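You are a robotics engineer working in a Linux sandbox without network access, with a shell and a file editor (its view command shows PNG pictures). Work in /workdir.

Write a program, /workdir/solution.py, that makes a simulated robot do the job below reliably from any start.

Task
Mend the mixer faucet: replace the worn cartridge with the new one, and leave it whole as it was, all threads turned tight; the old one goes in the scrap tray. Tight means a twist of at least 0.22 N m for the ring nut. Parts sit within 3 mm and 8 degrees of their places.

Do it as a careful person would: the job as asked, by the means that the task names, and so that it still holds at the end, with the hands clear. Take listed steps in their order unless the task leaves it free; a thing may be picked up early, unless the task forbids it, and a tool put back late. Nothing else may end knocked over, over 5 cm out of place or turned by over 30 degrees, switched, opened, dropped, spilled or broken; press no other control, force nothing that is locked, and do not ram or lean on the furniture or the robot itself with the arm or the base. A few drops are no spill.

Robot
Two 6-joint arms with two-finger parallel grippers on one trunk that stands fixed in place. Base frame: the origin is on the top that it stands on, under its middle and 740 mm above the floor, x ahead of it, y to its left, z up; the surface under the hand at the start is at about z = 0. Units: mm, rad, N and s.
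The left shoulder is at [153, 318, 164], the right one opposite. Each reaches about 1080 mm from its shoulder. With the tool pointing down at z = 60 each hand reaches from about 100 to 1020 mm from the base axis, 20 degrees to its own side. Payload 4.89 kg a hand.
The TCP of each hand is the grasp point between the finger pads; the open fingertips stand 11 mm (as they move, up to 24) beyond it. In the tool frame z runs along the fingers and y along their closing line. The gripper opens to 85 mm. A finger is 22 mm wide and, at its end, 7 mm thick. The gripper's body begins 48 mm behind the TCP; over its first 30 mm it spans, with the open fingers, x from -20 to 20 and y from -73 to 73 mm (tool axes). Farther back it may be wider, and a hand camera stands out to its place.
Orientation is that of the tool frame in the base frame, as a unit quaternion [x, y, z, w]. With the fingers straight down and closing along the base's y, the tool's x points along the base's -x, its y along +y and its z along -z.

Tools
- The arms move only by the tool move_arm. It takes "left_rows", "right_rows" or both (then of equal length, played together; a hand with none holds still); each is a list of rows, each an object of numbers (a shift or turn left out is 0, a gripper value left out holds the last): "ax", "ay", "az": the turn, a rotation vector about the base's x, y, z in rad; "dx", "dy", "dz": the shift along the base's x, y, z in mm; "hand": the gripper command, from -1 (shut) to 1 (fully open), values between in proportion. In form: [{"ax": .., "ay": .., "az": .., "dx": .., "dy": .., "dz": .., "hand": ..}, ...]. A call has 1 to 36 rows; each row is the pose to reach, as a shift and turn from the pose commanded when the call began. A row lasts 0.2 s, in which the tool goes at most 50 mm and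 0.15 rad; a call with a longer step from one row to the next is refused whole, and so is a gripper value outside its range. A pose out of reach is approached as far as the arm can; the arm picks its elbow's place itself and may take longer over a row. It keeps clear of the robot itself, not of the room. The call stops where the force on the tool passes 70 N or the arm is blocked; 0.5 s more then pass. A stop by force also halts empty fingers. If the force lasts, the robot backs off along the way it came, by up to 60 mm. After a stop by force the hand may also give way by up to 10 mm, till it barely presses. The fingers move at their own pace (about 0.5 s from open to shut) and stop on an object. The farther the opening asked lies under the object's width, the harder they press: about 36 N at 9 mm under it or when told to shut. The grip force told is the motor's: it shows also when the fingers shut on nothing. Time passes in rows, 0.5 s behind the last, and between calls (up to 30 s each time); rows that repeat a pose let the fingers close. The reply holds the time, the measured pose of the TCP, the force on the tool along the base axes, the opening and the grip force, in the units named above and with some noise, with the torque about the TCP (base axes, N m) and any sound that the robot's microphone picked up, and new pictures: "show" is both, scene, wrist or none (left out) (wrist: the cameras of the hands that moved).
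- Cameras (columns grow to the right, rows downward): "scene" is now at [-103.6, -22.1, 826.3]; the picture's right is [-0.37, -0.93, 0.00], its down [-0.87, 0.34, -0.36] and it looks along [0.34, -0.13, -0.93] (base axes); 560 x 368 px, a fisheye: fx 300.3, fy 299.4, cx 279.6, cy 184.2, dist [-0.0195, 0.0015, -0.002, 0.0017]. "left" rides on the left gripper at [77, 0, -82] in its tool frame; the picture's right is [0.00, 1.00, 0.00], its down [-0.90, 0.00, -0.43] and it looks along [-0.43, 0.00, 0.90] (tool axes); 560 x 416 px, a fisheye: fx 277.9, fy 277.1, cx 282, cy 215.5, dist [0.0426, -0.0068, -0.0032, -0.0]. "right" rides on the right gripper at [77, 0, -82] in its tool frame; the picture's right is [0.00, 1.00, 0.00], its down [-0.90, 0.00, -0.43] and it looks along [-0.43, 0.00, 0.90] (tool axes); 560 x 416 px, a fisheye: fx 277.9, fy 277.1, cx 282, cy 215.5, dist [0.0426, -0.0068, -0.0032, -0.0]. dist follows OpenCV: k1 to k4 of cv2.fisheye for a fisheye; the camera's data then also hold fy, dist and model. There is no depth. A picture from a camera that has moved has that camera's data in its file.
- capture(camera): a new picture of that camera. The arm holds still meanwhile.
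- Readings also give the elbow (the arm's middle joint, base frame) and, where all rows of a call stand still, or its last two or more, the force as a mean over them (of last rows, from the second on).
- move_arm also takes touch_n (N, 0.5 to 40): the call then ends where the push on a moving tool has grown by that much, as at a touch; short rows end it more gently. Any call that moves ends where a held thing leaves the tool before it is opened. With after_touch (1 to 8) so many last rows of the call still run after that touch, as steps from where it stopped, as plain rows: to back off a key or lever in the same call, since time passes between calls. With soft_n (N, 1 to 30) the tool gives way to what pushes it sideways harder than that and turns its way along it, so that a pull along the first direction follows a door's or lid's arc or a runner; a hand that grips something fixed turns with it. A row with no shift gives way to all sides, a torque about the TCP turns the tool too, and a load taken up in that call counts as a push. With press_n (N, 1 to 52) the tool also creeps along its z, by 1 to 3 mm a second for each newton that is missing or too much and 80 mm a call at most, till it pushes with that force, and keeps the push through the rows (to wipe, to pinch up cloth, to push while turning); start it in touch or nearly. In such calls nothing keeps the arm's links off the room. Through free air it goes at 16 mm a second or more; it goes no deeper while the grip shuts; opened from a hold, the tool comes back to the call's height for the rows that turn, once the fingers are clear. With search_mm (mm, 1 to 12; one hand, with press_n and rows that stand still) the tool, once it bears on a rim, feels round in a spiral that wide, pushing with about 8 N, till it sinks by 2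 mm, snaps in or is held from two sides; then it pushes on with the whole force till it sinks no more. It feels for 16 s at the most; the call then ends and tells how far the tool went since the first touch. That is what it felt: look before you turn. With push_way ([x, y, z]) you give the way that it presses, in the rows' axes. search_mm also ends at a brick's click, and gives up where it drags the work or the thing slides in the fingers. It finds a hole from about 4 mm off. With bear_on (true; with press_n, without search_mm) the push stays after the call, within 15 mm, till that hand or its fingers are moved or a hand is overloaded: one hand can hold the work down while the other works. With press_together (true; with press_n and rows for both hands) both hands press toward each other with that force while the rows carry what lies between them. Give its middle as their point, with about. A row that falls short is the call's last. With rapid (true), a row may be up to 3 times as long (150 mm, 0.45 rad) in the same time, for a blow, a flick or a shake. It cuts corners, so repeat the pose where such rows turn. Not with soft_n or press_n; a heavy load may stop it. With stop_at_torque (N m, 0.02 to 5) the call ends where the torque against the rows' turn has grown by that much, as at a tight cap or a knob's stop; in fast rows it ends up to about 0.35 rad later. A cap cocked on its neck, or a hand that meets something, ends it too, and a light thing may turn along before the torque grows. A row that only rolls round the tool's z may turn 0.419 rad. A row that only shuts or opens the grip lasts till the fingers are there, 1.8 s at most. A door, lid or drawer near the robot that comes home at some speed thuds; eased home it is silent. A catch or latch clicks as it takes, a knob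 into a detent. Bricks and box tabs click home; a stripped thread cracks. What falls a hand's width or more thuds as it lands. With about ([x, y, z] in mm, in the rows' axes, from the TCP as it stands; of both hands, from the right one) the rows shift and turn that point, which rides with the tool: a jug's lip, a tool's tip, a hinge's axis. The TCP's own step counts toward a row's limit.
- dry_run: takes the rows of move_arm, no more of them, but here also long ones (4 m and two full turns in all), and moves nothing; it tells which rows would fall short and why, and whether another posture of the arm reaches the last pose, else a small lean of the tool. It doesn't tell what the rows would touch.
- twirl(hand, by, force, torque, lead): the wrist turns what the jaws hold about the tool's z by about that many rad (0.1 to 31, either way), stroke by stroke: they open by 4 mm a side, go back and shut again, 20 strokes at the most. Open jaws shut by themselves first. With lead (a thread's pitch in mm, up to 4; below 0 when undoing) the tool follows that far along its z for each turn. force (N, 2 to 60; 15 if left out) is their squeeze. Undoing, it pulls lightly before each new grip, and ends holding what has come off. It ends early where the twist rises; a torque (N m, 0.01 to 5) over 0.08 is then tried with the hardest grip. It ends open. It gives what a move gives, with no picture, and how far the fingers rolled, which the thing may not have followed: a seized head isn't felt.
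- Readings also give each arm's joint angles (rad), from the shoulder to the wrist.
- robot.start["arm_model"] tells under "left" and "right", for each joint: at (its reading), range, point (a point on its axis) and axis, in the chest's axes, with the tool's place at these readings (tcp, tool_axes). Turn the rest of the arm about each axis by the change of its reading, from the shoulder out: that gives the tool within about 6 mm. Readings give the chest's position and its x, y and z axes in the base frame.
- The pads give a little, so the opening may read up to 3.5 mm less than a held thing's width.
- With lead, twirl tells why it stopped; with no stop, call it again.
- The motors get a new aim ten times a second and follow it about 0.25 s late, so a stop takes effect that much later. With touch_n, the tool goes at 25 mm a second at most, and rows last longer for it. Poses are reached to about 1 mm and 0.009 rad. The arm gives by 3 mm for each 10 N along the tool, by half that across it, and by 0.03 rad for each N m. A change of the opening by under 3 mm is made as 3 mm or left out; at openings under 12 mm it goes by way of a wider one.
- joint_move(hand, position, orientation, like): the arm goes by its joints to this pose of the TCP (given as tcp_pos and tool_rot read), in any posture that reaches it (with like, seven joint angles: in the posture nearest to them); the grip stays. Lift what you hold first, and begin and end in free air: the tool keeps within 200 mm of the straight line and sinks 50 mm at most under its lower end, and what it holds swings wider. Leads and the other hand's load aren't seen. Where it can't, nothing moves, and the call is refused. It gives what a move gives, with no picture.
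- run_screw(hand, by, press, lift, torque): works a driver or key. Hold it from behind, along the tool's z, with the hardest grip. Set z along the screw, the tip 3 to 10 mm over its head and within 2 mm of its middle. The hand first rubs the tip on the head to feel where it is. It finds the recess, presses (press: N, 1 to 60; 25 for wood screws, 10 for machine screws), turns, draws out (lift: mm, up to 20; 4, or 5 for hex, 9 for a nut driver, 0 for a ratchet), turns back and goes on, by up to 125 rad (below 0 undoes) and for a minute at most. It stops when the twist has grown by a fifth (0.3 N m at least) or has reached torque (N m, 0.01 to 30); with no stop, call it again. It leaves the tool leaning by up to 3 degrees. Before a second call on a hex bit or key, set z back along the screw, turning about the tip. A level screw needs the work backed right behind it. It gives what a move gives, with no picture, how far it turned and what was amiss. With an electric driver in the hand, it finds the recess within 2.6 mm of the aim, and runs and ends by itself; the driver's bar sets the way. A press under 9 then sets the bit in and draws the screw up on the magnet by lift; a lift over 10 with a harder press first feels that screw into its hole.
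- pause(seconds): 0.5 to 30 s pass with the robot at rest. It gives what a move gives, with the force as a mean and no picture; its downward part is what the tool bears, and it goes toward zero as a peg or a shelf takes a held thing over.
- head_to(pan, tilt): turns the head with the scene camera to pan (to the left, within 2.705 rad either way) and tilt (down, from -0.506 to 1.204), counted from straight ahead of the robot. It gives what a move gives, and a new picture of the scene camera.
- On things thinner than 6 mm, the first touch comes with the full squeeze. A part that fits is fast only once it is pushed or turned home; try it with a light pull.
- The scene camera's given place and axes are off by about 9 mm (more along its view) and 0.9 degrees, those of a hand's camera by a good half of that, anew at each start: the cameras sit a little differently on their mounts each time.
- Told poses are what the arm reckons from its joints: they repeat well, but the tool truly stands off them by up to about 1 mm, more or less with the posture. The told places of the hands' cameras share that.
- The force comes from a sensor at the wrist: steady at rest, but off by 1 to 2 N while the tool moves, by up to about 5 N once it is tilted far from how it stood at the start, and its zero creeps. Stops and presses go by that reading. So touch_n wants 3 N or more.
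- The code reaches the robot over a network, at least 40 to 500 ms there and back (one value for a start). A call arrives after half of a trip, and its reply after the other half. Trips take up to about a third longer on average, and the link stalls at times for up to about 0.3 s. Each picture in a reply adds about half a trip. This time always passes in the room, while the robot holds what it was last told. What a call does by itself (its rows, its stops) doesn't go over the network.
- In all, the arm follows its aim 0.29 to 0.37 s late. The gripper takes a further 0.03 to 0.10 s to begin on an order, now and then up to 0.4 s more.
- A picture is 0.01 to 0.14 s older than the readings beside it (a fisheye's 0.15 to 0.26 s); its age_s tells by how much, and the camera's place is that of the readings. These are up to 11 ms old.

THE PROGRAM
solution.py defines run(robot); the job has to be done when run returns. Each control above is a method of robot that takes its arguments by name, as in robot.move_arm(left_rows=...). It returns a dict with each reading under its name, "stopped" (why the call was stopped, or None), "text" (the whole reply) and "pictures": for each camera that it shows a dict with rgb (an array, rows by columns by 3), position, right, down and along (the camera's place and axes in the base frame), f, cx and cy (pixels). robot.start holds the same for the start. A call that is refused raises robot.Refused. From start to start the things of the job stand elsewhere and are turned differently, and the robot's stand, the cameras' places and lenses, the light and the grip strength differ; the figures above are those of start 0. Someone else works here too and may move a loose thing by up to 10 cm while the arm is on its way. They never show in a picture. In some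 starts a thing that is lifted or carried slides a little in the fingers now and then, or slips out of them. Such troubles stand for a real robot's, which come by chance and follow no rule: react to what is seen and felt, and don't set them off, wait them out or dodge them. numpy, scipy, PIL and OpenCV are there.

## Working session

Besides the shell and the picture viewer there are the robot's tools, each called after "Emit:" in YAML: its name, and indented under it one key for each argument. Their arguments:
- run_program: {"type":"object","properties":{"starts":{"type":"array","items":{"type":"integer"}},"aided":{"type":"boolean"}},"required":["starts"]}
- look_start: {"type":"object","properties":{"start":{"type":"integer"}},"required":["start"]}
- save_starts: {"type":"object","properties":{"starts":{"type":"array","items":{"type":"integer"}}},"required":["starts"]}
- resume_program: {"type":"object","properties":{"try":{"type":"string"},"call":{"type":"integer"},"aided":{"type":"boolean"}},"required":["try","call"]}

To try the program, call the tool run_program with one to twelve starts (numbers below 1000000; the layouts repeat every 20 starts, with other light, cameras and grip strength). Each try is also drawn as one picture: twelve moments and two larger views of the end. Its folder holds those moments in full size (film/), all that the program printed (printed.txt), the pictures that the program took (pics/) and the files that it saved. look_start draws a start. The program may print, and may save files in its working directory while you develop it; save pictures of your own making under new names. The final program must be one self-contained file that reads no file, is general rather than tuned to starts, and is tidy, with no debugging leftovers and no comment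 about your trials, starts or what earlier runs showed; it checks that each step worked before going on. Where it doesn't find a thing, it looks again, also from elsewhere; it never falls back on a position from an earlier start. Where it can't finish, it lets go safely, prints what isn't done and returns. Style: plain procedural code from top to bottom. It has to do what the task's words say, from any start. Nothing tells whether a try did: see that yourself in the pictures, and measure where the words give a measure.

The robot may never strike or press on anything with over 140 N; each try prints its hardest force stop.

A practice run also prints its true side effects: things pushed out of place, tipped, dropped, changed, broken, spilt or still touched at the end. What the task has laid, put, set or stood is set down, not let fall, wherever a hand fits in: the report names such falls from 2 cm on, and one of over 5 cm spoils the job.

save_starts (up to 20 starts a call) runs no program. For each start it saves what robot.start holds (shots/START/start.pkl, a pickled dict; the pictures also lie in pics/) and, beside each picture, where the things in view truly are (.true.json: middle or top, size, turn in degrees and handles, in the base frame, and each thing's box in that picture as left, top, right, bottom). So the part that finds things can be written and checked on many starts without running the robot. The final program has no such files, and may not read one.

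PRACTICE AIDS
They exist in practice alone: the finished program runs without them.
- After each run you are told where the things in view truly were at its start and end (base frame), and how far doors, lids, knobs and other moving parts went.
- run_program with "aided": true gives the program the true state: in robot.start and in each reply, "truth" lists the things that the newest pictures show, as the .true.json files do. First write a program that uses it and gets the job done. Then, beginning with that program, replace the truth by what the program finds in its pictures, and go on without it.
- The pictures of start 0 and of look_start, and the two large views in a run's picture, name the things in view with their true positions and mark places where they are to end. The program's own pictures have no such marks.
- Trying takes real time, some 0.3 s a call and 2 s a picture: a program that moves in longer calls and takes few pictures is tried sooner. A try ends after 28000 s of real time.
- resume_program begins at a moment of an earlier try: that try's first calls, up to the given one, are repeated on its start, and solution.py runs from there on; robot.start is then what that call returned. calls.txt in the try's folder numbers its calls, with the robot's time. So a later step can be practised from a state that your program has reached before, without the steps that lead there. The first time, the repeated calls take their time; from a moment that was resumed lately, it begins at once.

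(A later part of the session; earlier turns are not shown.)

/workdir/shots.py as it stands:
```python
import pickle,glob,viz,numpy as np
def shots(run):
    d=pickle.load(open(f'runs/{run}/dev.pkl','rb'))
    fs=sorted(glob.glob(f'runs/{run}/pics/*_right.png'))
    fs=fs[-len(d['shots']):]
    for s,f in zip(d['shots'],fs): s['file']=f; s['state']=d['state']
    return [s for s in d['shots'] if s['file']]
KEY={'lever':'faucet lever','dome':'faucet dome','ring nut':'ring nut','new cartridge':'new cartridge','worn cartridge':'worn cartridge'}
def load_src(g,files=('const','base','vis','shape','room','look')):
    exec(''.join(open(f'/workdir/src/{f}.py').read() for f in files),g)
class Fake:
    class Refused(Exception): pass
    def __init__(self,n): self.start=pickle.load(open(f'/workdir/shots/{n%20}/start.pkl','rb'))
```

```bash
cd /workdir && cat src/look.py; sed -n 1,260p src/main.py
```

```text
# ---------------------------------------------------------------- looking

def look_from(pose):
    travel(pose, opening=None if STATE["grip"] else 85)
    return make_view(command("capture", camera="right")["pictures"]["right"])


def lookout_views():
    """(lookout, view) from high over the table, one after the other."""
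    for x, y, yaw in LOOKOUTS:
        if route((x, y, LOOKOUT_Z, yaw, 0)):
            yield (x, y, yaw), look_from((x, y, LOOKOUT_Z, yaw, 0))


def survey():
    """Finds the faucet, the tray and the free room, and works out how the hand camera sits on its mount."""
    for lookout, view in lookout_views():
        STATE["first views"][lookout] = view
        STATE["table colour"] = table_colour(STATE["first views"].values())
        STATE["walls"] = find_walls(STATE["first views"].values())
    views = list(STATE["first views"].values())
    faucet = find_board(views)
    if faucet is None:
        raise Mishap("the faucet was not found")
    close = [look_from((faucet[0], faucet[1] + aside, 240, yaw, 0))
             for yaw, aside in ((math.pi, 0), (math.pi / 2, 50), (0, 0))]
    for view in close:
        dots = find_dots(view, faucet[:2], FAUCET_TOP, 25)
        if dots is not None:
            faucet[2] = near_angle(faucet[2], dots_yaw(dots), math.pi)
    for group in (close, close + views):
        STATE["mount"], faucet = fit_faucet(group, faucet)
    STATE["faucet"], STATE["tray"] = faucet, find_tray(views)
    if STATE["tray"] is None:
        raise Mishap("the tray was not found")
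    STATE["tall"], STATE["walls"] = tall_columns(views + close), find_walls(views)
    note("faucet", faucet, STATE["tray"], STATE["mount"], STATE["walls"])


def painted_over(view, name, more_columns=()):
    """The view with the table's colour in the place of the faucet and of the other parts."""
    fixed = fixed_columns()
    columns = np.concatenate([fixed[fixed[:, 3] > TRAY_RIM], *loose_columns(name), *more_columns])
    heights = np.linspace(columns[:, 2], np.minimum(columns[:, 3], camera_pose(view)[0][2] - 40), 5, axis=1)
    pixels = project(view, np.dstack([*np.repeat(columns.T[:2, :, None], 5, axis=2), heights]))
    mask = np.zeros(view["colour"].shape[:2], np.uint8)
    cv2.polylines(mask, np.round(pixels).astype(np.int32), False, 1, 6)
    return {**view, "colour": np.where(mask[..., None], STATE["table colour"], view["colour"])}


def sightings(view, name, centre, reach):
    """(score, thing) for whatever looks like this part around the centre, best first."""
    points = grid(centre, reach, 4, 20)
    values = likeness(sample(view, points), SHAPES[name].materials[0])
    values[project(view, points)[..., 1] > FINGERTIP_ROW] = 0
    blobs = cv2.GaussianBlur(cv2.morphologyEx(values, cv2.MORPH_OPEN, np.ones((2, 2))), (0, 0), 4)
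    peaks = (blobs > 0.1) & (blobs == ndimage.maximum_filter(blobs, 13))
    found = [recognise(view, name, place) for place in points[peaks][np.argsort(-blobs[peaks])[:4]]]
    return sorted(found, key=lambda pair: -pair[0])


def inspect(name, place):
    """Looks closely at a place from its freest side; gives the best (score, thing) for the part there."""
    columns, poses, rooms, costs = all_columns(name), [], [], []
    for back in (0, 70):
        for yaw in hand_yaws(place, period=math.pi / 4):
            pose = np.array([place[0] - back * math.cos(yaw), place[1] - back * math.sin(yaw), HOVER_Z, yaw, 0])
            camera = pose[:3] + orientation(yaw, 0).apply(CAMERA_PLACE)
            poses.append(pose)
            rooms.append(min(clearance(pose, 85, columns, np.linspace((*camera, 10), (*place, 50, 10), 12)), 30))
            costs.append(back / 5)
    best, found = best_pose(poses, rooms, costs), []
    if best is not None:
        tall = STATE["tall"][np.linalg.norm(STATE["tall"][:, :2] - place, axis=1) > 40]
        found = sightings(painted_over(look_from(poses[best]), name, [tall]), name, place, 100)
    note("sight", name, [(score, *thing[1:]) for score, thing in found[:2]])
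    return found[0] if found else (0.0, None)


def candidates(name):
    """Places at which the part seems to lie as seen from the lookouts; most parts only where the table has changed."""
    locate_tray()
    for lookout, view in lookout_views():
        if name != "new cartridge" and lookout in STATE["first views"]:
            view["earlier"] = STATE["first views"][lookout]
        for score, thing in sightings(painted_over(view, name), name, (380, -50), 480)[:2]:
            note("candidate", name, score, thing[1:])
            if score > MAYBE:
                yield thing.x, thing.y


def locate(name):
    """Notes how a loose part rests. It looks where the part was last; failing that, or after a missed grip, all over."""
    last = STATE["loose"].pop(name, None)
    best = inspect(name, (last.x, last.y)) if last else (0.0, None)
    if best[0] < (SURE if STATE["failed"] else LIKELY):
        visited = []
        for place in candidates(name):
            if all(math.dist(place, other) > 20 for other in visited):
                visited.append(place)
                best = max(best, inspect(name, place), key=lambda pair: pair[0])
            if best[0] > SURE:
                break
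    if best[0] < LIKELY:
        raise Mishap("the %s was not found" % name)
    STATE["loose"][name] = best[1]


def locate_tray():
    """Looks whether the tray still stands where it stood, else finds it again."""
    x, y, _ = STATE["tray"]
    pose = lifted((x, y, HOVER_Z, hand_yaws((x, y))[0], 0), 330)
    tray = find_tray([look_from(pose)]) if route(pose) else None
    if tray is None:
        tray = find_tray([view for _, view in lookout_views()])
    if tray is None:
        raise Mishap("the tray was not found")
    STATE["tray"] = tray


# ---------------------------------------------------------------- loose parts

def held_point(grip):
    thing = grip.thing
    return turned(grip.point, thing.yaw) + [thing.x, thing.y, thing.floor]


def hand_pose(grip):
    return pose_around(held_point(grip) + [0, 0, 10 * abs(grip.tilt)], grip.yaw, grip.tilt, grip.width)


def carried(grip, place, floor, yaw):
    """The same grip with the part at another place and the hand at another yaw."""
    thing = grip.thing._replace(x=place[0], y=place[1], floor=floor, yaw=grip.thing.yaw + yaw - grip.yaw)
    return grip._replace(thing=thing, yaw=yaw)


def usual_grip(thing, yaw):
    """The hand points down and closes across the part's axis; it takes a fallen part deep in its fingers."""
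    name, on_side = thing.name, thing.stance in ("left side", "right side")
    if thing.stance == "upright":
        point, width = np.array([0, 0, FITS[name].hold]), FITS[name].width
    else:
        point = in_room(thing._replace(x=0, y=0, floor=0, yaw=0), [0, 0, height_of(name) / 2 if on_side else TIPPING_HEIGHT])
        point[2], width = max(12.5, point[2] - 10), height_of(name) if on_side else diameter_of(name)
    return Grip(thing, yaw, 0, point, width, spread(width), True)


def pinches(thing, yaw):
    """(point, width) wherever the pads at this yaw would close on the widest place between them."""
    x, y, z = in_room(thing._replace(x=0, y=0, floor=0, yaw=thing.yaw - yaw), surface(thing.name)).T
    for along in range(-54, 55, 6):
        for tip in (4, 11, 20, 30, 42, 55):
            between = y[(np.abs(x - along) < 12) & (z > tip - 1)]
            on_pads = y[(np.abs(x - along) < 5) & (z > tip + 5) & (z < tip + 28)]
            if len(on_pads) and max(np.ptp(between) - 1, 6) < np.ptp(on_pads) < 74:
                yield turned([along, (on_pads.min() + on_pads.max()) / 2, tip + 10], yaw - thing.yaw), np.ptp(on_pads)


def best_grip(grips, costs=0.0):
    thing, poses = grips[0].thing, np.array([hand_pose(grip) for grip in grips])
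    columns = all_columns(thing.name)
    columns = columns[(columns[:, 3] > thing.floor) & (cKDTree(poses[:, :2]).query(columns[:, :2])[0] < 170)]
    best = best_pose(poses, [min(clearance(pose, grip.gap, columns), 10) for pose, grip in zip(poses, grips)], costs)
    if best is None:
        raise Mishap("the hand has no room at the " + thing.name)
    return grips[best]


def choose_grip(thing):
    """The usual grip where it has room and has not failed before; else the deepest and straightest that will do."""
    place, square = (thing.x, thing.y), thing.name == "new cartridge" and thing.stance == "upright"
    period = math.pi / 8 if is_round(thing) else math.pi / 2
    grips = [usual_grip(thing, yaw) for yaw in hand_yaws(place, thing.yaw, period if is_round(thing) or square else math.pi)]
    costs = [0.0] * len(grips)
    for yaw in hand_yaws(place, thing.yaw, period):
        for point, width in pinches(thing, yaw):
            for tilt in (0, 0.35, -0.35, 0.7, -0.7):
                for gap, cost in ((spread(width), 6), (width + 10, 9)):
                    grips.append(Grip(thing, yaw, tilt, point, width, gap, False))
                    costs.append(cost + 10 * abs(tilt) + 0.1 * np.linalg.norm(point - grips[0].point))
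    for other in STATE["failed"]:
        for k, grip in enumerate(grips):
            if abs(math.sin(grip.yaw - other.yaw)) < 0.5 and math.dist(held_point(grip)[:2], held_point(other)[:2]) < 15:
                costs[k] += 22 if grip.tilt == other.tilt else 11
    return best_grip(grips, costs)


def centre_in_fingers(grip):
    """Grips once more at right angles, where there is room, so that the part stands on the hand's axis."""
    turn = math.copysign(math.pi / 2, wrist_middle(here()) - grip.yaw)
    poses = [hand_pose(grip._replace(yaw=grip.yaw + share * turn)) for share in np.linspace(0.2, 1, 5)]
    columns = all_columns(grip.thing.name)
    if min(clearance(pose, grip.gap, columns) for pose in poses) < 8 or not reachable(*poses):
        return grip
    poses[-1][:2] = here()[:2]
    set_fingers(grip.gap)
    if not (move(poses[-1]) and squeeze(grip.width)):
        raise Mishap("the fingers missed the " + grip.thing.name)
    return grip._replace(yaw=grip.yaw + turn)


def close_on(grip):
    """Slides the open fingers round the part and shuts them; gives the grip as it turned out."""
    pose, back = hand_pose(grip), np.array([*orientation(grip.yaw, grip.tilt).apply([0, 0, -1]), 0, 0])
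    travel(lifted(pose + 80 * back, HOVER_Z), opening=grip.gap)
    arrived = move(pose + 80 * back, pose, step=5.0, touch_n=6)
    short = (here() - pose) @ back
    if short < 25:
        if not arrived:
            nudge(1.5 * back[:3])
        if squeeze(grip.width) and short < 4 and grip.usual:
            return grip
        width = float(reading("opening"))
        if abs(width - grip.width) < 6 and squeeze(width):
            return grip._replace(point=grip.point + [0, 0, short], width=width, usual=False)
        set_fingers(grip.gap)
    move(pose + max(80, short + 10) * back, step=20.0)
    raise Mishap("the fingers missed the " + grip.thing.name)


def way_out(grip):
    """The level shift that takes a part out from under anything that stands over it."""
    def room(shift):
        return min(tree.query(own + shift[:2])[0].min(), clearance(pose + shift, grip.width, columns) + 5)

    thing, pose = grip.thing, here() + (0, 0, 12, 0, 0)
    columns, own = all_columns(thing.name), part_columns(thing)[:, :2]
    if cKDTree(columns[columns[:, 3] > 50, :2]).query(own)[0].min() > 15:
        return np.zeros(5)
    tree = cKDTree(columns[columns[:, 3] > thing.floor + 12, :2])
    shifts = [np.array([35 * math.cos(angle), 35 * math.sin(angle), 0, 0, 0]) for angle in np.arange(12) * math.pi / 6]
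    return max(shifts, key=lambda shift: room(shift / 2) + room(shift))


def pick_up(name):
    """Finds a loose part, grips it and lifts it. A grip counts as failed till the usual one has held."""
    locate(name)
    STATE["failed"].append(choose_grip(STATE["loose"][name]))
    note("grip", name, STATE["failed"][-1][1:])
    grip = close_on(STATE["failed"][-1])
    if grip.usual and grip.thing.stance == "upright" and name in ("new cartridge", "ring nut", "dome"):
        grip = centre_in_fingers(grip)
        if name == "new cartridge":
            across_flats = reading("opening") < grip.width
            grip = grip._replace(thing=grip.thing._replace(yaw=grip.yaw + (0 if across_flats else math.pi / 2)))
    del STATE["loose"][name]
    STATE["grip"] = grip
    pose, back = here(), np.array([*orientation(grip.yaw, grip.tilt).apply([0, 0, -1]), 0, 0])
    aside = pose + way_out(grip)
    if not (move(pose + 12 * back, aside + 12 * back, aside + 80 * back, step=10.0, touch_n=15) and holds(grip.width)):
        raise Mishap("the %s caught on something or slipped out of the fingers" % name)
    if grip.usual:
        STATE["failed"].clear()
    return grip


def let_go():
    STATE["grip"] = None
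    ease()
    set_fingers(spread(reading("opening")))


def touch_down(z):
    """Lowers the held part till it rests, at about this height of the hand; tells how much higher the hand is.

    One that touches early may hang askew, so it is pressed flat.
    """
    descend(z - 20, touch=4)
    if here()[2] > z + 3:
        descend(z - 20, touch=12)
    note("touch down", here()[2] - z)
    return here()[2] - z


def set_down(grip):
    """Carries the held part to the place that this grip names and stands it there.

    If it rests much too high, something lies there; if it did so at the last place too, it hangs lower in the fingers.
    """
    pose, thing = hand_pose(grip), grip.thing
    travel(at_height(pose, pose[2] + 60))
    if not holds(grip.width):
        raise Mishap("the %s slipped out of the fingers" % thing.name)
    before, STATE["rested at"] = STATE["rested at"], touch_down(pose[2])
    if STATE["rested at"] > LONGEST_SLIDE and abs(STATE["rested at"] - before) > 4:
        STATE["taken"].append(part_columns(thing))
        raise Mishap("something is in the way of the " + thing.name)
    STATE["loose"][thing.name] = thing


def leave(name):
    """Lets go of a part that has been set down and looks how it rests."""
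    let_go()
    rise(HOVER_Z)
    locate(name)


def put_away():
    """Sets the held part down as it is: the worn cartridge in the tray, any other on the table."""
    grip = STATE["grip"]
    name = grip.thing.name
    if name == "worn cartridge":
        locate_tray()
        places = turned([(0, shift, 0) for shift in (0, 25, -25)], STATE["tray"][2])[:, :2] + STATE["tray"][:2]
    else:
        places = free_spots(grip.thing)[:60:15]
    along_spout = STATE["faucet"][2] + grip.yaw - grip.thing.yaw
    ranked = [(rank, carried(grip, place, floor_at(place), yaw)) for rank, place in enumerate(places)
              for yaw in hand_yaws(place, along_spout, 2 * math.pi if name == "lever" else math.pi / 8)]
    set_down(best_grip([option for _, option in ranked], [rank for rank, _ in ranked]))
    leave(name)


def swing(point, yaw, width, tilt):
    """Tilts the hand about a point between its fingers."""
    return move(*(pose_around(point, yaw, angle, width) for angle in np.linspace(here()[4], tilt, 7)))


def tipping_site(grip):
    """This grip at a free place where the hand and the wrist have room to lean far over."""
    def has_room(pose):
        wrist = np.insert(wrist_points(pose), 3, WRIST_RADIUS, axis=1)
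        return wall_room(pose) > WALL_MARGIN and clearance(pose, spread(grip.width), columns, wrist) > 15

    columns = all_columns(grip.thing.name)
    for place in free_spots(grip.thing)[::5]:
        for yaw in wrist_middle(place) + np.array([0, 1, -1, 2, -2]) * math.pi / 4:
            poses = [pose_around([*place, TIPPING_HEIGHT], yaw, tilt, grip.width) for tilt in np.linspace(*TIPPING_TILTS, 4)]
            way = all(map(has_room, poses[::-1])) and route(poses[0])
            if way and reachable(*way, *poses):
                return carried(grip, place, 0.0, yaw)
    raise Mishap("there is no room to stand the %s up" % grip.thing.name)


def stand_up():
    """Stands a fallen round part on its foot, a quarter turn at a time, each by tilting the hand that holds it."""
    grip = tipping_site(STATE["grip"])
    set_down(grip)
    thing, yaw, width = grip.thing, grip.yaw, grip.width
    top_toward_camera = thing.stance == "inverted" or math.cos(yaw - thing.yaw) > 0
    first, last = TIPPING_TILTS if top_toward_camera else TIPPING_TILTS[::-1]
    x, y, _ = held_point(grip)
    heights = [TIPPING_HEIGHT] * (thing.stance == "inverted") + [width / 2, TIPPING_HEIGHT]
    for height, next_height in zip(heights, heights[1:]):
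        STATE["grip"] = None
        ease()
        set_fingers(width + 10)
        swing([x, y, height + 5], yaw, width, first)
        if not (descend(pose_around([x, y, height], yaw, first, width)[2]) and squeeze(width)):
            raise Mishap("the fingers missed the " + thing.name)
        if not swing([x, y, 45], yaw, width, last):
            raise Mishap("the %s slipped out of the fingers" % thing.name)
        touch_down(pose_around([x, y, next_height], yaw, last, width)[2])
    leave(thing.name)


def turn_lever_over():
    """The left hand takes the fallen lever by its handle and rolls it upright; the right one takes it back."""
    grip = STATE["grip"]
    heading = math.atan2(*(HANDOVER[:2] - arm_base("left"))[::-1])
    grip = carried(grip, HANDOVER, HANDOVER[2], hand_yaws(HANDOVER, heading + grip.yaw - grip.thing.yaw, 2 * math.pi)[0])
    travel(hand_pose(grip))
    handle = in_room(grip.thing, [-78, 0, 19.5])
    level = Rotation.from_euler("z", heading)
    side = 1 if grip.thing.stance == "right side" else -1
    jaws = Rotation.from_euler("x", side * math.pi / 2) * orientation(0, -math.pi / 2)
    fallen, upright = level * STANCES[grip.thing.stance] * jaws, level * jaws
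    camera_down = orientation(heading, -math.pi / 2)
    back = np.array([0, 0, finger_reach(7) - 10])
    try:
        for place in (*LEFT_PARKING[::-1], LEFT_WAITING):
            move_left(place, opening=50)
        move_left(handle - camera_down.apply(back + [0, 0, 70]), camera_down)
        move_left(handle - fallen.apply(back + [0, 0, 70]), fallen)
        move_left(handle - fallen.apply(back), fallen)
        command("move_arm", left_rows=[row(opening=0)])
        note("left holds", reading("opening", "left"))
```

```bash
cd /workdir && sed -n 261,540p src/main.py; cat src/dev.py src/x_drop.py src/x_probe.py
```

```text
        if not holds(7, "left"):
            raise Mishap("the left hand missed the lever")
        STATE["grip"] = None
        set_fingers(80)
        rise(here()[2] + 65)
        for rotation in (camera_down, upright):
            move_left(handle - rotation.apply(back), rotation)
        x, y, floor = handle - level.apply([-78, 0, 19.5])
        grip = usual_grip(Thing("lever", x, y, floor, heading, "upright"), grip.yaw)
        move(at_height(hand_pose(grip), here()[2]))
        if not (descend(hand_pose(grip)[2]) and squeeze(grip.width)):
            raise Mishap("the right hand missed the lever")
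        STATE["grip"] = grip
    finally:
        command("move_arm", left_rows=[row(opening=50)])
        rotation = Rotation.from_quat(reading("tool_rot", "left"))
        move_left(reading("tcp_pos", "left") - rotation.apply([0, 0, 70]), rotation)
        move_left(reading("tcp_pos", "left"), camera_down)
        move_left(LEFT_WAITING)
        park_left_hand()


def fetch(name):
    """Takes a loose part in the grip that suits the faucet; a fallen or hemmed-in part is first stood in the open."""
    for _ in range(5):
        grip = pick_up(name)
        if not grip.usual:
            put_away()
        elif grip.thing.stance == "upright":
            return grip
        elif name == "lever":
            turn_lever_over()
            put_away()
        else:
            stand_up()
    raise Mishap("the %s would not stand" % name)


# ---------------------------------------------------------------- parts on the faucet

def seated_grip(name, turn=0.0, period=math.pi, above=0.0):
    """The grip on a part that sits on the faucet, or so much above its seat; the hand is turned against the part."""
    x, y, heading = STATE["faucet"]
    yaw = hand_yaws((x, y), heading + turn, period)[0]
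    return usual_grip(Thing(name, x, y, FITS[name].seat + above, yaw - turn, "upright"), yaw)


def feel_top(name, force=0):
    """Bears on the part's top with the fingertips and tells how much higher it is than when seated."""
    fit = FITS[name]
    pose = at_height(hand_pose(seated_grip(name)), fit.seat + height_of(name) + finger_reach(fit.probe))
    rise(CARRY_Z)
    travel(at_height(pose, CARRY_Z - 10), opening=fit.probe)
    descend(pose[2] - 8, touch=4)
    if here()[2] > pose[2] - 6:
        push(max(force, 6))
    above = here()[2] - pose[2]
    note("top", name, above)
    ease()
    rise(CARRY_Z)
    return above


def take_hold(grip):
    """Grips a part on the faucet from above; False if it is not there."""
    pose = hand_pose(grip)
    travel(at_height(pose, CARRY_Z - 20), opening=grip.gap)
    return descend(pose[2]) and squeeze(grip.width)


def take_hold_across(name):
    """Grips a cartridge that has toppled and lies across the faucet's mouth; None if there is none."""
    x, y, _ = STATE["faucet"]
    for yaw in hand_yaws((x, y), period=math.pi / 4)[:4]:
        grip = usual_grip(Thing(name, x, y, FITS[name].entry, yaw, "lying"), yaw)
        grip = grip._replace(point=grip.point * (0, 0, 1), gap=85)
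        free_hand()
        if take_hold(grip):
            return grip
    return None


def regrip_nut(yaw):
    """Opens, turns the hand to this yaw and grips the ring nut again."""
    width = FITS["ring nut"].width
    set_fingers(width + 14)
    roll(yaw - here()[3], step=0.4)
    move([*STATE["faucet"][:2], *here()[2:4], 0])
    if not squeeze(width):
        raise Mishap("the fingers missed the ring nut")


def feel_axis():
    """The jaws draw the hand onto the tight ring nut, which tells the faucet's axis along their line."""
    for turn in (math.pi / 2, 0):
        regrip_nut(wrist_middle(here()) - STROKE / 2 + turn)
        line = np.array([-math.sin(here()[3]), math.cos(here()[3])])
        STATE["faucet"][:2] += line * np.clip(line @ (here()[:2] - STATE["faucet"][:2]), -3, 3)
        note("axis", STATE["faucet"])


def unscrew():
    """Turns the ring nut stroke by stroke till a light pull lifts it."""
    for _ in range(8):
        regrip_nut(wrist_middle(here()) - STROKE / 2)
        roll(STROKE, THREAD_PITCH * STROKE / (2 * math.pi), step=0.25)
        height = here()[2]
        nudge((0, 0, 3.5))
        if here()[2] > height + 1.5:
            return
        nudge((0, 0, -3.5))
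    raise Mishap("the ring nut does not come free")


def screw_tight():
    """Turns the ring nut down till the twist rises, then on in small steps till it is tight."""
    move(at_height(here(), hand_pose(seated_grip("ring nut", above=4.5))[2]))
    for _ in range(8):
        regrip_nut(wrist_middle(here()) + STROKE / 2)
        if not roll(-STROKE, press_n=4, stop_at_torque=0.12):
            for _ in range(16):
                roll(-0.02)
                if reading("torque")[2] > TIGHT_TORQUE:
                    note("tight", reading("torque")[2])
                    return let_go()
        ease()
    raise Mishap("the ring nut does not get tight")


def lower_on(grip):
    """Puts the held part on the faucet and lets go of it there."""
    name = grip.thing.name
    fit, period = FITS[name], {"lever": 2 * math.pi, "new cartridge": math.pi}.get(name, math.pi / 12)
    pose = hand_pose(seated_grip(name, grip.yaw - grip.thing.yaw, period))
    travel(at_height(pose, pose[2] + fit.entry - fit.seat + LONGEST_SLIDE))
    if not holds(grip.width):
        raise Mishap("the %s slipped out of the fingers" % name)
    descend(pose[2] - 2, touch=4)
    note("touch", name, here()[2] - pose[2])
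    if here()[2] > pose[2] + fit.caught:
        press(max(fit.guide, 8), search_mm=4)
        note("search", name, here()[2] - pose[2])
    press(fit.guide, soft_n=2)
    note("press", name, here()[2] - pose[2])
    if here()[2] > pose[2] + fit.caught + 3 or not holds(grip.width):
        raise Mishap("the %s does not go on" % name)
    let_go()


# ---------------------------------------------------------------- the steps of the job

def take_off(name):
    """Takes a part off the faucet and puts it away; one that is no longer there is looked for."""
    if name in STATE["loose"]:
        return locate(name)
    untouched = name in STATE["untouched"]
    STATE["untouched"].discard(name)
    above = 0.0 if untouched else feel_top(name)
    grip = seated_grip(name, period=2 * math.pi if name == "lever" else math.pi, above=max(above, 0.0))
    if above < -6:
        grip = None
    elif not take_hold(grip):
        grip = take_hold_across(name) if "cartridge" in name else None
    if grip is None:
        free_hand()
        return locate(name)
    if name == "ring nut":
        if untouched:
            feel_axis()
        unscrew()
    STATE["grip"] = grip = grip._replace(yaw=here()[3] if name == "ring nut" else grip.yaw)
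    if not (move(at_height(here(), here()[2] + 25), step=3.0) and move(at_height(here(), CARRY_Z), step=20.0)
            and holds(grip.width)):
        raise Mishap("the %s slipped out of the fingers" % name)
    put_away()


def misplaced(name):
    """The worn cartridge belongs in the tray, and no other part does."""
    in_tray = [floor_at(column) == TRAY_FLOOR for column in part_columns(STATE["loose"][name])]
    return not all(in_tray) if name == "worn cartridge" else any(in_tray)


def sort_out(name):
    """Moves a loose part into the tray or out of it, if need be."""
    if misplaced(name):
        pick_up(name)
        put_away()
    if misplaced(name):
        raise Mishap("the %s is not where it belongs" % name)


def remove(name):
    if name in STATE["loose"]:
        locate_tray()
    take_off(name)
    sort_out(name)


def check_tray():
    locate_tray()
    locate("worn cartridge")
    sort_out("worn cartridge")


def put_on(name):
    """Fits a loose part, makes it fast and feels whether it sits at its height; in doubt once more, and lightly."""
    if name not in STATE["loose"]:
        take_off(name)
    lower_on(fetch(name))
    if name == "ring nut":
        screw_tight()
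    if not any(-3 < feel_top(name, force) < 2 for force in (FITS[name].home, 0)):
        raise Mishap("the %s is not seated" % name)


def free_hand():
    """Sets down what the hand still holds, and lifts it clear."""
    grip = STATE["grip"]
    if grip and holds(grip.width):
        ease()
        put_away()
    elif reading("grasp_force") > 5:
        let_go()
    STATE["grip"] = None
    rise(CARRY_Z)


def attempt(step, *arguments):
    """Does a step, and after a mishap again from the state that it left."""
    for tries in range(1, TRIES + 1):
        try:
            if tries > 1:
                free_hand()
            return step(*arguments)
        except Mishap as mishap:
            note("MISHAP", mishap)
            if tries == TRIES:
                raise
            print("Trying again:", mishap)


def withdraw():
    """Leaves the hand empty and high; what cannot be put away is lowered till it rests where it is."""
    try:
        attempt(free_hand)
    except Mishap:
        descend(20, touch=4)
        let_go()
    rise(TALL + 80)


def run(robot):
    STATE.update(robot=robot, reply=robot.start, mount=np.zeros(6), walls=(math.inf, -math.inf), loose={}, grip=None,
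                 taken=[], failed=[], blocked=[], untouched={"lever", "dome", "ring nut", "worn cartridge"})
    STATE.update({"tall": robot_columns(), "first views": {}, "rested at": 0.0})
    steps = [("move the left hand aside", park_left_hand), ("find the faucet", survey),
             ("find the new cartridge", locate, "new cartridge")]
    steps += [("remove the " + name, remove, name) for name in ("lever", "dome", "ring nut", "worn cartridge")]
    steps += [("fit the " + name, put_on, name) for name in ("new cartridge", "ring nut", "dome", "lever")]
    steps += [("check the tray", check_tray)]
    try:
        while steps:
            attempt(*steps[0][1:])
            note("DONE", steps[0][0])
            steps.pop(0)
        print("The faucet is mended.")
    except Mishap as mishap:
        print("Stopped, as %s. Not done: %s." % (mishap, ", ".join(step[0] for step in steps)))
    try:
        withdraw()
    except Mishap as mishap:
        print("The hand is not clear, as %s." % mishap)


# ================================================================ development only
import pickle as _pickle
_LOG = open("log.txt", "w")
_DEV = {"n": 0, "truth": {}, "shots": [], "new": {}}
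_command = command


def _fmt(value):
    if isinstance(value, np.ndarray) and value.ndim == 0:
        return "%.2f" % value
    if isinstance(value, (np.ndarray, list, tuple)):
        return "[" + " ".join(_fmt(v) for v in value) + "]"
    if isinstance(value, (float, np.floating)):
        return "%.2f" % value
    return str(value)


def note(*values):
    _LOG.write("## " + " ".join(_fmt(v) for v in values) + "\n")
    _LOG.flush()


def command(name, **arguments):
    import sys
    reply = _command(name, **arguments)
    _DEV["n"] += 1
    frame, names = sys._getframe(1), []
    while frame and len(names) < 4 and frame.f_code.co_name not in ("run", "attempt"):
        names.append(frame.f_code.co_name)
        frame = frame.f_back
    line = "%d %s" % (_DEV["n"], ">".join(names[::-1]))
    if "right_tcp_pos" in reply:
        pose = here()
        extra = [l[:170] for l in reply["text"].split("\n")
                 if not l.startswith(("time", "left_", "right_", "chest", "head pan", "left joints", "right joints", "stops so far"))]
        if "left_rows" in arguments:
            extra.append("LEFT %s op%s F%s" % (reply["left_tcp_pos"], reply["left_opening"], reply["left_contact_force"]))
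        line += " t=%.1f %s y%.1f t%.1f F%s Tz%.2f op%.1f %s" % (
            reply["time"], reply["right_tcp_pos"], math.degrees(pose[3]), math.degrees(pose[4]),
            reply["right_contact_force"], reply["right_torque"][2], reply["right_opening"], extra or "")
    elif name == "dry_run":
        line += " " + reply["text"][:120]
    if name == "capture":
        _DEV["new"] = {o["name"]: o for o in reply.get("truth", [])}
        _DEV["truth"].update(_DEV["new"])
        _DEV["shots"].append({"call": _DEV["n"], "by": names, "truth": _DEV["new"], "pose": here(),
                              "opening": float(reading("opening")), "loose": {k: tuple(v) for k, v in STATE["loose"].items()},
                              "tray": STATE.get("tray")})
        line += " TRUTH " + "; ".join("%s %s %s/%s" % (o["name"].split()[0][:4] + o["name"].split()[-1][:4], o["centre"], o["yaw"], o["tilt"])
                                for o in _DEV["new"].values() if "centre" in o)
        _pickle.dump({"shots": _DEV["shots"], "state": {k: v for k, v in STATE.items() if k not in ("robot", "reply", "loose", "grip", "failed", "first views")}},
                     open("dev.pkl", "wb"))
    _LOG.write(line + "\n")
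    _LOG.flush()
    return reply


# ---------------------------------------------------------------- practice only: let go of parts in mid-air to rehearse the recoveries
_travel, _DROPPED = travel, set()
_DROP_PARTS = {"lever", "dome", "ring nut", "worn cartridge", "new cartridge"}


def travel(goal, opening=None):
    import sys
    grip, caller = STATE["grip"], sys._getframe(1).f_code.co_name
    if "rng" not in _DEV:
        _DEV["rng"] = np.random.default_rng(int(np.asarray(STATE["robot"].start["pictures"]["scene"]["rgb"], np.int64).sum()))
    rng = _DEV["rng"]
    if grip and caller in ("set_down", "lower_on") and grip.thing.name in _DROP_PARTS - _DROPPED and rng.random() < 0.6:
        _DROPPED.add(grip.thing.name)
        poses = steps_through(route(goal), 40.0, 0.125)
        poses = poses[:max(1, int(rng.uniform(0.15, 0.95) * len(poses)))]
        last = poses[-1].copy()
        last[2] = max(last[2], 150 if math.dist(last[:2], STATE["faucet"][:2]) > 150 else 235)
        last[4] += rng.uniform(-0.6, 0.6)
        move(*poses[:-1], last)
        note("DROP", grip.thing.name, here())
        set_fingers(spread(grip.width))
        set_fingers(grip.width - 10)
        raise Mishap("deliberate drop of the " + grip.thing.name)
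    return _travel(goal, opening)


def run(robot):
    STATE.update(robot=robot, reply=robot.start)

    def show(tag):
        reply = robot.capture(camera="right")
        print(tag, here().round(2), reading("contact_force"), reading("opening"),
              [(o["centre"], o["yaw"], o["tilt"], o["foot_top_z"]) for o in reply["truth"] if "lever" in o["name"]])
    show("before")
    descend(4.5, touch=4)
    show("touch 4")
    descend(4.5, touch=12)
    show("touch 12")
    let_go()
    rise(200)
    show("released")
```

```bash
cd /workdir && cp -r src old/src_v5 && cat t30.py t31.py mt.py lg.py; cat runs/031_start602/printed.txt | tail -30; ls runs/031_start602
```

```text
"""maps of all layouts with the parking spots that the current sources choose"""
from shots import *
import cv2
from PIL import Image
load_src(globals(),('const','base','vis','shape','room','look','main'))
def note(*a): pass
RUNS={}
for r in sorted(glob.glob('runs/02[78]_start*')): RUNS[int(r.split('start')[1])%20]=r[5:]
def setup(n):
    S=shots(RUNS[n]); STATE.clear(); STATE.update(S[-1]['state'])
    STATE.update(loose={},untouched=set(),robot=Fake(n),failed=[],taken=[],blocked=[],grip=None); STATE['reply']=STATE['robot'].start
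    STATE['loose']['new cartridge']=next(Thing(*s['loose']['new cartridge']) for s in S if 'new cartridge' in s['loose'])
    return S
def canvas(n):
    im=np.full((330,420,3),255,np.uint8)
    for cols,c in ((STATE['tall'],(150,150,150)),(fixed_columns(),(170,110,40))):
        for p in cols: cv2.circle(im,px(p),2,c,-1)
    cv2.line(im,px((STATE['walls'][0],600)),px((STATE['walls'][0],-700)),(255,0,0),1)
    cv2.putText(im,str(n),(3,14),0,0.5,(255,0,0),2)
    return im
def px(p): return (int((560-p[1])/3),int((900-p[0])/3))
if __name__=='__main__':
    tiles=[]
    for n in range(20):
        setup(n); im=canvas(n); out=[]
        for name,c in (('lever',(0,0,0)),('dome',(0,150,150)),('ring nut',(200,160,0))):
            th=Thing(name,0,0,0.0,STATE['faucet'][2],'upright'); p=free_spots(th)[0]
            STATE['loose'][name]=th._replace(x=p[0],y=p[1]); out.append('%s wall %d'%(p.astype(int),STATE['walls'][0]-p[0]))
        for name,c in (('lever',(0,0,0)),('dome',(0,150,150)),('ring nut',(200,160,0)),('new cartridge',(0,0,255))):
            for p in part_columns(STATE['loose'][name]): cv2.circle(im,px(p),1,c,-1)
            cv2.line(im,px(STATE['faucet']),px(STATE['loose'][name][1:3]),c,1)
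        print(n,out); tiles.append(im[:,:])
    Image.fromarray(np.vstack([np.hstack(tiles[k:k+5]) for k in range(0,20,5)])).resize((1750,1100),Image.LANCZOS).save('tmp/maps.png')
"""rebuilds the survey's state from the pictures of a try without logs"""
from shots import *
import cv2,sys
load_src(globals(),('const','base','vis','shape','room','look','main'))
def note(*a): pass
def view_of(run,i):
    c=viz.load(f'runs/{run}/pics/{i:03d}_right.png'); return make_view(c)
def ids(run): return [int(f[-13:-10]) for f in sorted(glob.glob(f'runs/{run}/pics/*_right.png'))][1:]
def lookout_of(v):
    for x,y,yaw in LOOKOUTS:
        if np.linalg.norm(v['place']-(np.array([x,y,LOOKOUT_Z])+orientation(yaw,0).apply(CAMERA_PLACE)))<15: return (x,y,yaw)
def setup(run):
    n=int(run.split('start')[1]); STATE.clear()
    STATE.update(robot=Fake(n),mount=np.zeros(6),walls=(math.inf,-math.inf),loose={},grip=None,taken=[],failed=[],blocked=[],untouched={'lever'})
    STATE.update({'reply':STATE['robot'].start,'tall':robot_columns(),'first views':{}})
    I=ids(run); V=[view_of(run,i) for i in I[:12]]
    k=next(k for k,v in enumerate(V) if lookout_of(v) is None)
    it=iter(V[k:]); g=globals()
    g['lookout_views']=lambda: ((lookout_of(v),v) for v in V[:k]); g['look_from']=lambda pose: next(it)
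    survey(); STATE['untouched']=set(); return I
def fmt(found): return [(round(s,2),round(t.x),round(t.y),round(t.yaw,2),t.stance) for s,t in found]
if __name__=='__main__':
    run='031_start602'; I=setup(run); print(STATE['faucet'],STATE['walls'],list(STATE['first views']))
    STATE['loose']['worn cartridge']=Thing('worn cartridge',300,-119,4.0,0,'upright')
    for i in [i for i in I if 411<=i<=470]:
        v=view_of(run,i); l=lookout_of(v)
        if l:
            v['earlier']=STATE['first views'][l]; pv=painted_over(v,'lever')
            s,t=recognise(pv,'lever',(708,-25))
            print(i,l,fmt(sightings(pv,'lever',(380,-50),480)[:3]),'AT',fmt([(s,t)]),project(v,[708,-25,20]).round())
        else: print(i,v['place'].round())
    v=view_of(run,415); v['earlier']=STATE['first views'][lookout_of(v)]
    G=grid((700,-25),110,0.6,15); c=viz.load(f'runs/{run}/pics/415_right.png')
    a=viz.top(c,700,-25,15,110,0.6); L=likeness(sample(v,G),'chrome')[::-1,::-1]; del v['earlier']; L2=likeness(sample(v,G),'chrome')[::-1,::-1]
    viz.save('tmp/m.png',[a,np.uint8(255*L),np.uint8(255*L2),viz.top(viz.load(f'runs/{run}/pics/099_right.png'),700,-105,15,110,0.6)])
"""mt.py RUN ids... : labelled montage of the hand camera's pictures -> tmp/m.png"""
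import sys,json,numpy as np,cv2
from PIL import Image
run,ids=sys.argv[1],sys.argv[2:]
tiles=[]
for i in ids:
    f=f'/workdir/runs/{run}/pics/{int(i):03d}_right'
    im=cv2.resize(np.array(Image.open(f+'.png').convert('RGB')),None,fx=0.7,fy=0.7,interpolation=cv2.INTER_AREA)
    p=json.load(open(f+'.json'))['position']
    cv2.putText(im,'%s %d,%d,%d'%(i,*p),(45,16),0,0.5,(255,0,0),2); tiles.append(im)
while len(tiles)%4: tiles.append(np.zeros_like(tiles[0]))
Image.fromarray(np.vstack([np.hstack(tiles[k:k+4]) for k in range(0,len(tiles),4)])).save('/workdir/tmp/m.png')
"""lg.py RUN 'pattern' [after] [before]: compact log excerpt"""
import sys,re
run,pat=sys.argv[1],sys.argv[2]; after=int(sys.argv[3]) if len(sys.argv)>3 else 30; before=int(sys.argv[4]) if len(sys.argv)>4 else 0
keep=sys.argv[5] if len(sys.argv)>5 else None
L=open(f'/workdir/runs/{run}/log.txt').read().split('\n')
i=next(k for k,l in enumerate(L) if re.search(pat,l))
for l in L[max(0,i-before):i+after]:
    if 'every row is in reach' in l: continue
    if ' TRUTH ' in l:
        h,t=l.split(' TRUTH '); l=h.split()[0]+' T '+'; '.join(x for x in t.split('; ') if not keep or re.search(keep,x))
    l=re.sub(r"; the commanded pose[^']*?(['\"]|$)","",l); l=re.sub(r"s line, as far along as the tool got","",l)
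    l=l.replace('the force on the tool changed by as much as was asked','TOUCH').replace('(right hand)','').replace('right hand would fall short','SHORT')
    l=re.sub(r' t=[\d.]+','',l); l=re.sub(r' Tz[-\d.]+','',l); l=l.replace('>move ',' ').replace('>set_fingers','')
    print(l[:210])
Trying again: the hand was stopped on its way, or lost what it held
Trying again: the hand was stopped on its way, or lost what it held
Trying again: the hand was stopped on its way, or lost what it held
Trying again: the lever was not found
Trying again: the lever was not found
Trying again: the lever was not found
Trying again: the lever was not found
Trying again: the lever was not found
Trying again: the lever was not found
Trying again: the lever was not found
Trying again: the lever was not found
Trying again: the lever was not found
Stopped, as the lever was not found. Not done: fit the lever, check the tray.
calls.txt
film
film.png
pics
printed.txt
solution.py
```

View /workdir/tmp/maps.png

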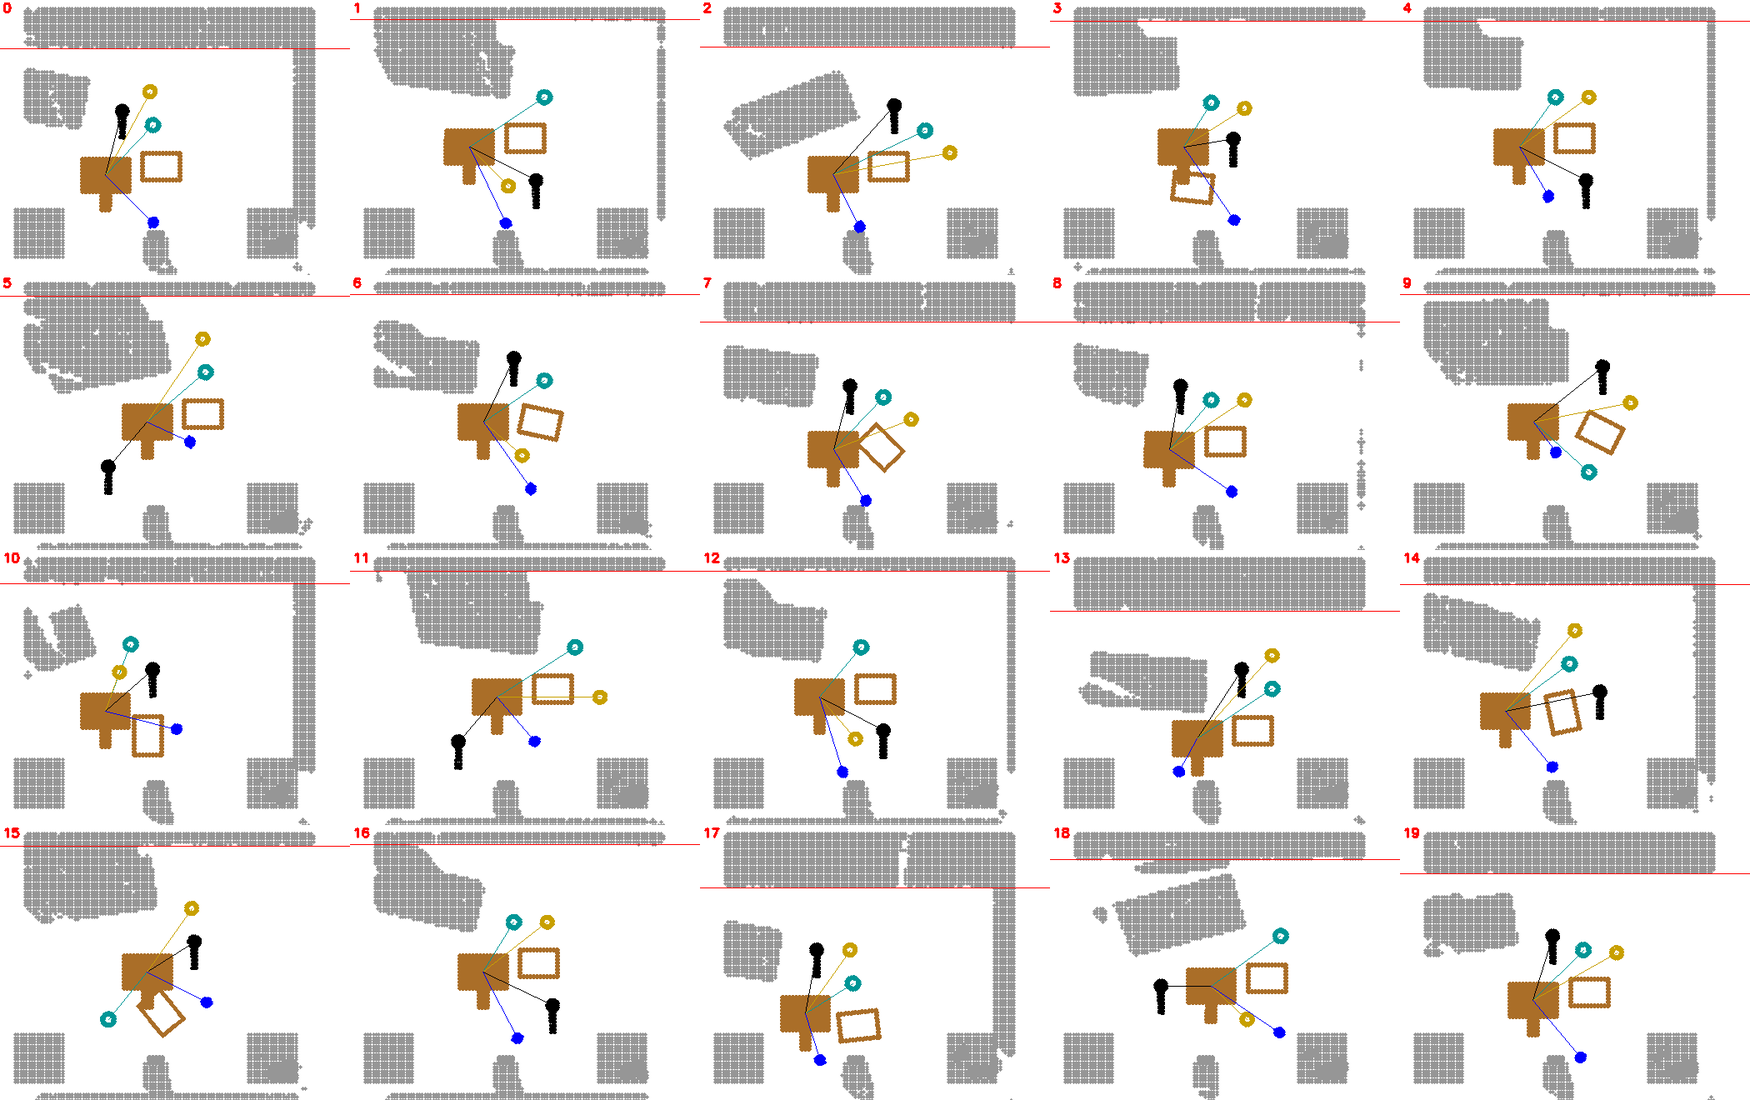

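```bash
cd /workdir && awk 'NR>=325 && NR<=416' runs/031_start602/calls.txt | cut -c1-170 | grep -v dry_run
```

```text
325 661.8 s move_arm
327 667.2 s move_arm
328 670.1 s move_arm
329 671.8 s move_arm
330 673.3 s move_arm
333 676.5 s move_arm
334 676.9 s capture
337 680.7 s move_arm
338 681.1 s capture
341 686.6 s move_arm
342 687.0 s capture
345 690.9 s move_arm
346 691.3 s capture
349 695.6 s move_arm
350 702.7 s move_arm
351 705.2 s move_arm
352 706.7 s move_arm
353 711.2 s move_arm
355 714.7 s move_arm
357 719.3 s move_arm
358 722.2 s move_arm
359 723.9 s move_arm
360 725.4 s move_arm
363 728.8 s move_arm
364 729.2 s capture
367 733.0 s move_arm
368 733.4 s capture
371 737.7 s move_arm
372 738.1 s capture
375 741.7 s move_arm
376 742.1 s capture
379 746.9 s move_arm
380 747.3 s capture
383 752.8 s move_arm
384 753.2 s capture
387 756.5 s move_arm
388 756.9 s capture
391 765.7 s move_arm
392 768.2 s move_arm
393 768.5 s capture
396 777.9 s move_arm
397 778.3 s capture
402 788.9 s move_arm
403 789.3 s capture
406 794.8 s move_arm
407 795.2 s capture
408 797.5 s move_arm
410 801.7 s move_arm
411 804.6 s move_arm
412 806.3 s move_arm
413 807.8 s move_arm
416 811.7 s move_arm
```

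```bash
cd /workdir && cat shots.py; sed -n 1,40p t23.py; ls runs/031_start602/pics | sed -n 1,200p | grep png | tr '\n' ' '
```

```text
import pickle,glob,viz,numpy as np
def shots(run):
    d=pickle.load(open(f'runs/{run}/dev.pkl','rb'))
    fs=sorted(glob.glob(f'runs/{run}/pics/*_right.png'))
    fs=fs[-len(d['shots']):]
    for s,f in zip(d['shots'],fs): s['file']=f; s['state']=d['state']
    return [s for s in d['shots'] if s['file']]
KEY={'lever':'faucet lever','dome':'faucet dome','ring nut':'ring nut','new cartridge':'new cartridge','worn cartridge':'worn cartridge'}
def load_src(g,files=('const','base','vis','shape','room','look')):
    exec(''.join(open(f'/workdir/src/{f}.py').read() for f in files),g)
class Fake:
    class Refused(Exception): pass
    def __init__(self,n): self.start=pickle.load(open(f'/workdir/shots/{n%20}/start.pkl','rb'))
from shots import *
import sys,time
load_src(globals(),('const','base','vis','shape','room','look','main'))
def note(*a): pass
def route(goal): return [goal]
def setup(run):
    S=shots(run); st=dict(S[0]['state'])
    STATE.update(st); STATE['loose']={}; STATE['untouched']=set(); STATE['robot']=Fake(int(run.split('start')[1])); STATE['reply']=STATE['robot'].start
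    STATE['failed']=[]; STATE['taken']=[]
    STATE['tray']=next(s['tray'] for s in S if s.get('tray') is not None)
    STATE['tall']=tall_columns([make_view(viz.load(s['file'])) for s in S[:6]])
    return S
def show(g): 
    p=hand_pose(g); cols=all_columns(g.thing.name); cols=cols[cols[:,3]>g.thing.floor]
    return 'yaw %.0f tilt %.2f pt %s w %.1f gap %.1f usual %s room %.1f'%(math.degrees(g.yaw),g.tilt,np.round(g.point),g.width,g.gap,g.usual,clearance(p,g.gap,cols))
if __name__=='__main__':
  for run in sorted(glob.glob('runs/01[89]*')):
    S=setup(run[5:])
    t=next(s['truth']['new cartridge'] for s in S if 'new cartridge' in s['truth'])
    th=next(Thing(*s['loose']['new cartridge']) for s in S if 'new cartridge' in s['loose'])
    t0=time.time(); g=choose_grip(th)
    print(run[5:],t['centre'][:2],show(g),'%.1fs'%(time.time()-t0),flush=True)
000_left.png 000_right.png 000_scene.png 010_right.png 014_right.png 019_right.png 024_right.png 029_right.png 036_right.png 039_right.png 043_right.png 047_right.png 052_right.png 056_right.png 061_right.png 067_right.png 090_right.png 094_right.png 099_right.png 118_right.png 178_right.png 189_right.png 201_right.png 206_right.png 226_right.png 230_right.png 262_right.png 327_right.png 358_right.png 380_right.png 384_right.png 388_right.png 392_right.png 411_right.png 415_right.png 419_right.png 423_right.png 427_right.png 432_right.png 436_right.png 441_right.png 445_right.png 451_right.png 456_right.png 466_right.png 470_right.png 474_right.png 478_right.png 482_right.png 488_right.png 492_right.png 498_right.png 507_right.png 512_right.png 516_right.png 520_right.png 524_right.png 528_right.png 532_right.png 537_right.png 542_right.png 548_right.png 552_right.png 562_right.png 566_right.png 570_right.png 575_right.png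 579_right.png 583_right.png 588_right.png 592_right.png 598_right.png 602_right.png 613_right.png 617_right.png 621_right.png 625_right.png 629_right.png 633_right.png 637_right.png 641_right.png 647_right.png 651_right.png 657_right.png 661_right.png 671_right.png 675_right.png 679_right.png 684_right.png 688_right.png 692_right.png 697_right.png 701_right.png 707_right.png 716_right.png 721_right.png 725_right.png 729_right.png 733_right.png 737_right.png 
```

```bash
cd /workdir && python3 mt.py 031_start602 099 358 380 384 388 392 411 415 && grep -n capture runs/031_start602/calls.txt | awk '{print $1}' | cut -d: -f2 | head -45 | tr '\n' ' '
```

```text
8 12 16 20 24 30 33 36 39 43 47 51 55 73 77 81 97 149 159 170 174 192 196 225 285 314 334 338 342 346 364 368 372 376 380 384 388 393 397 403 407 417 421 425 429 
```

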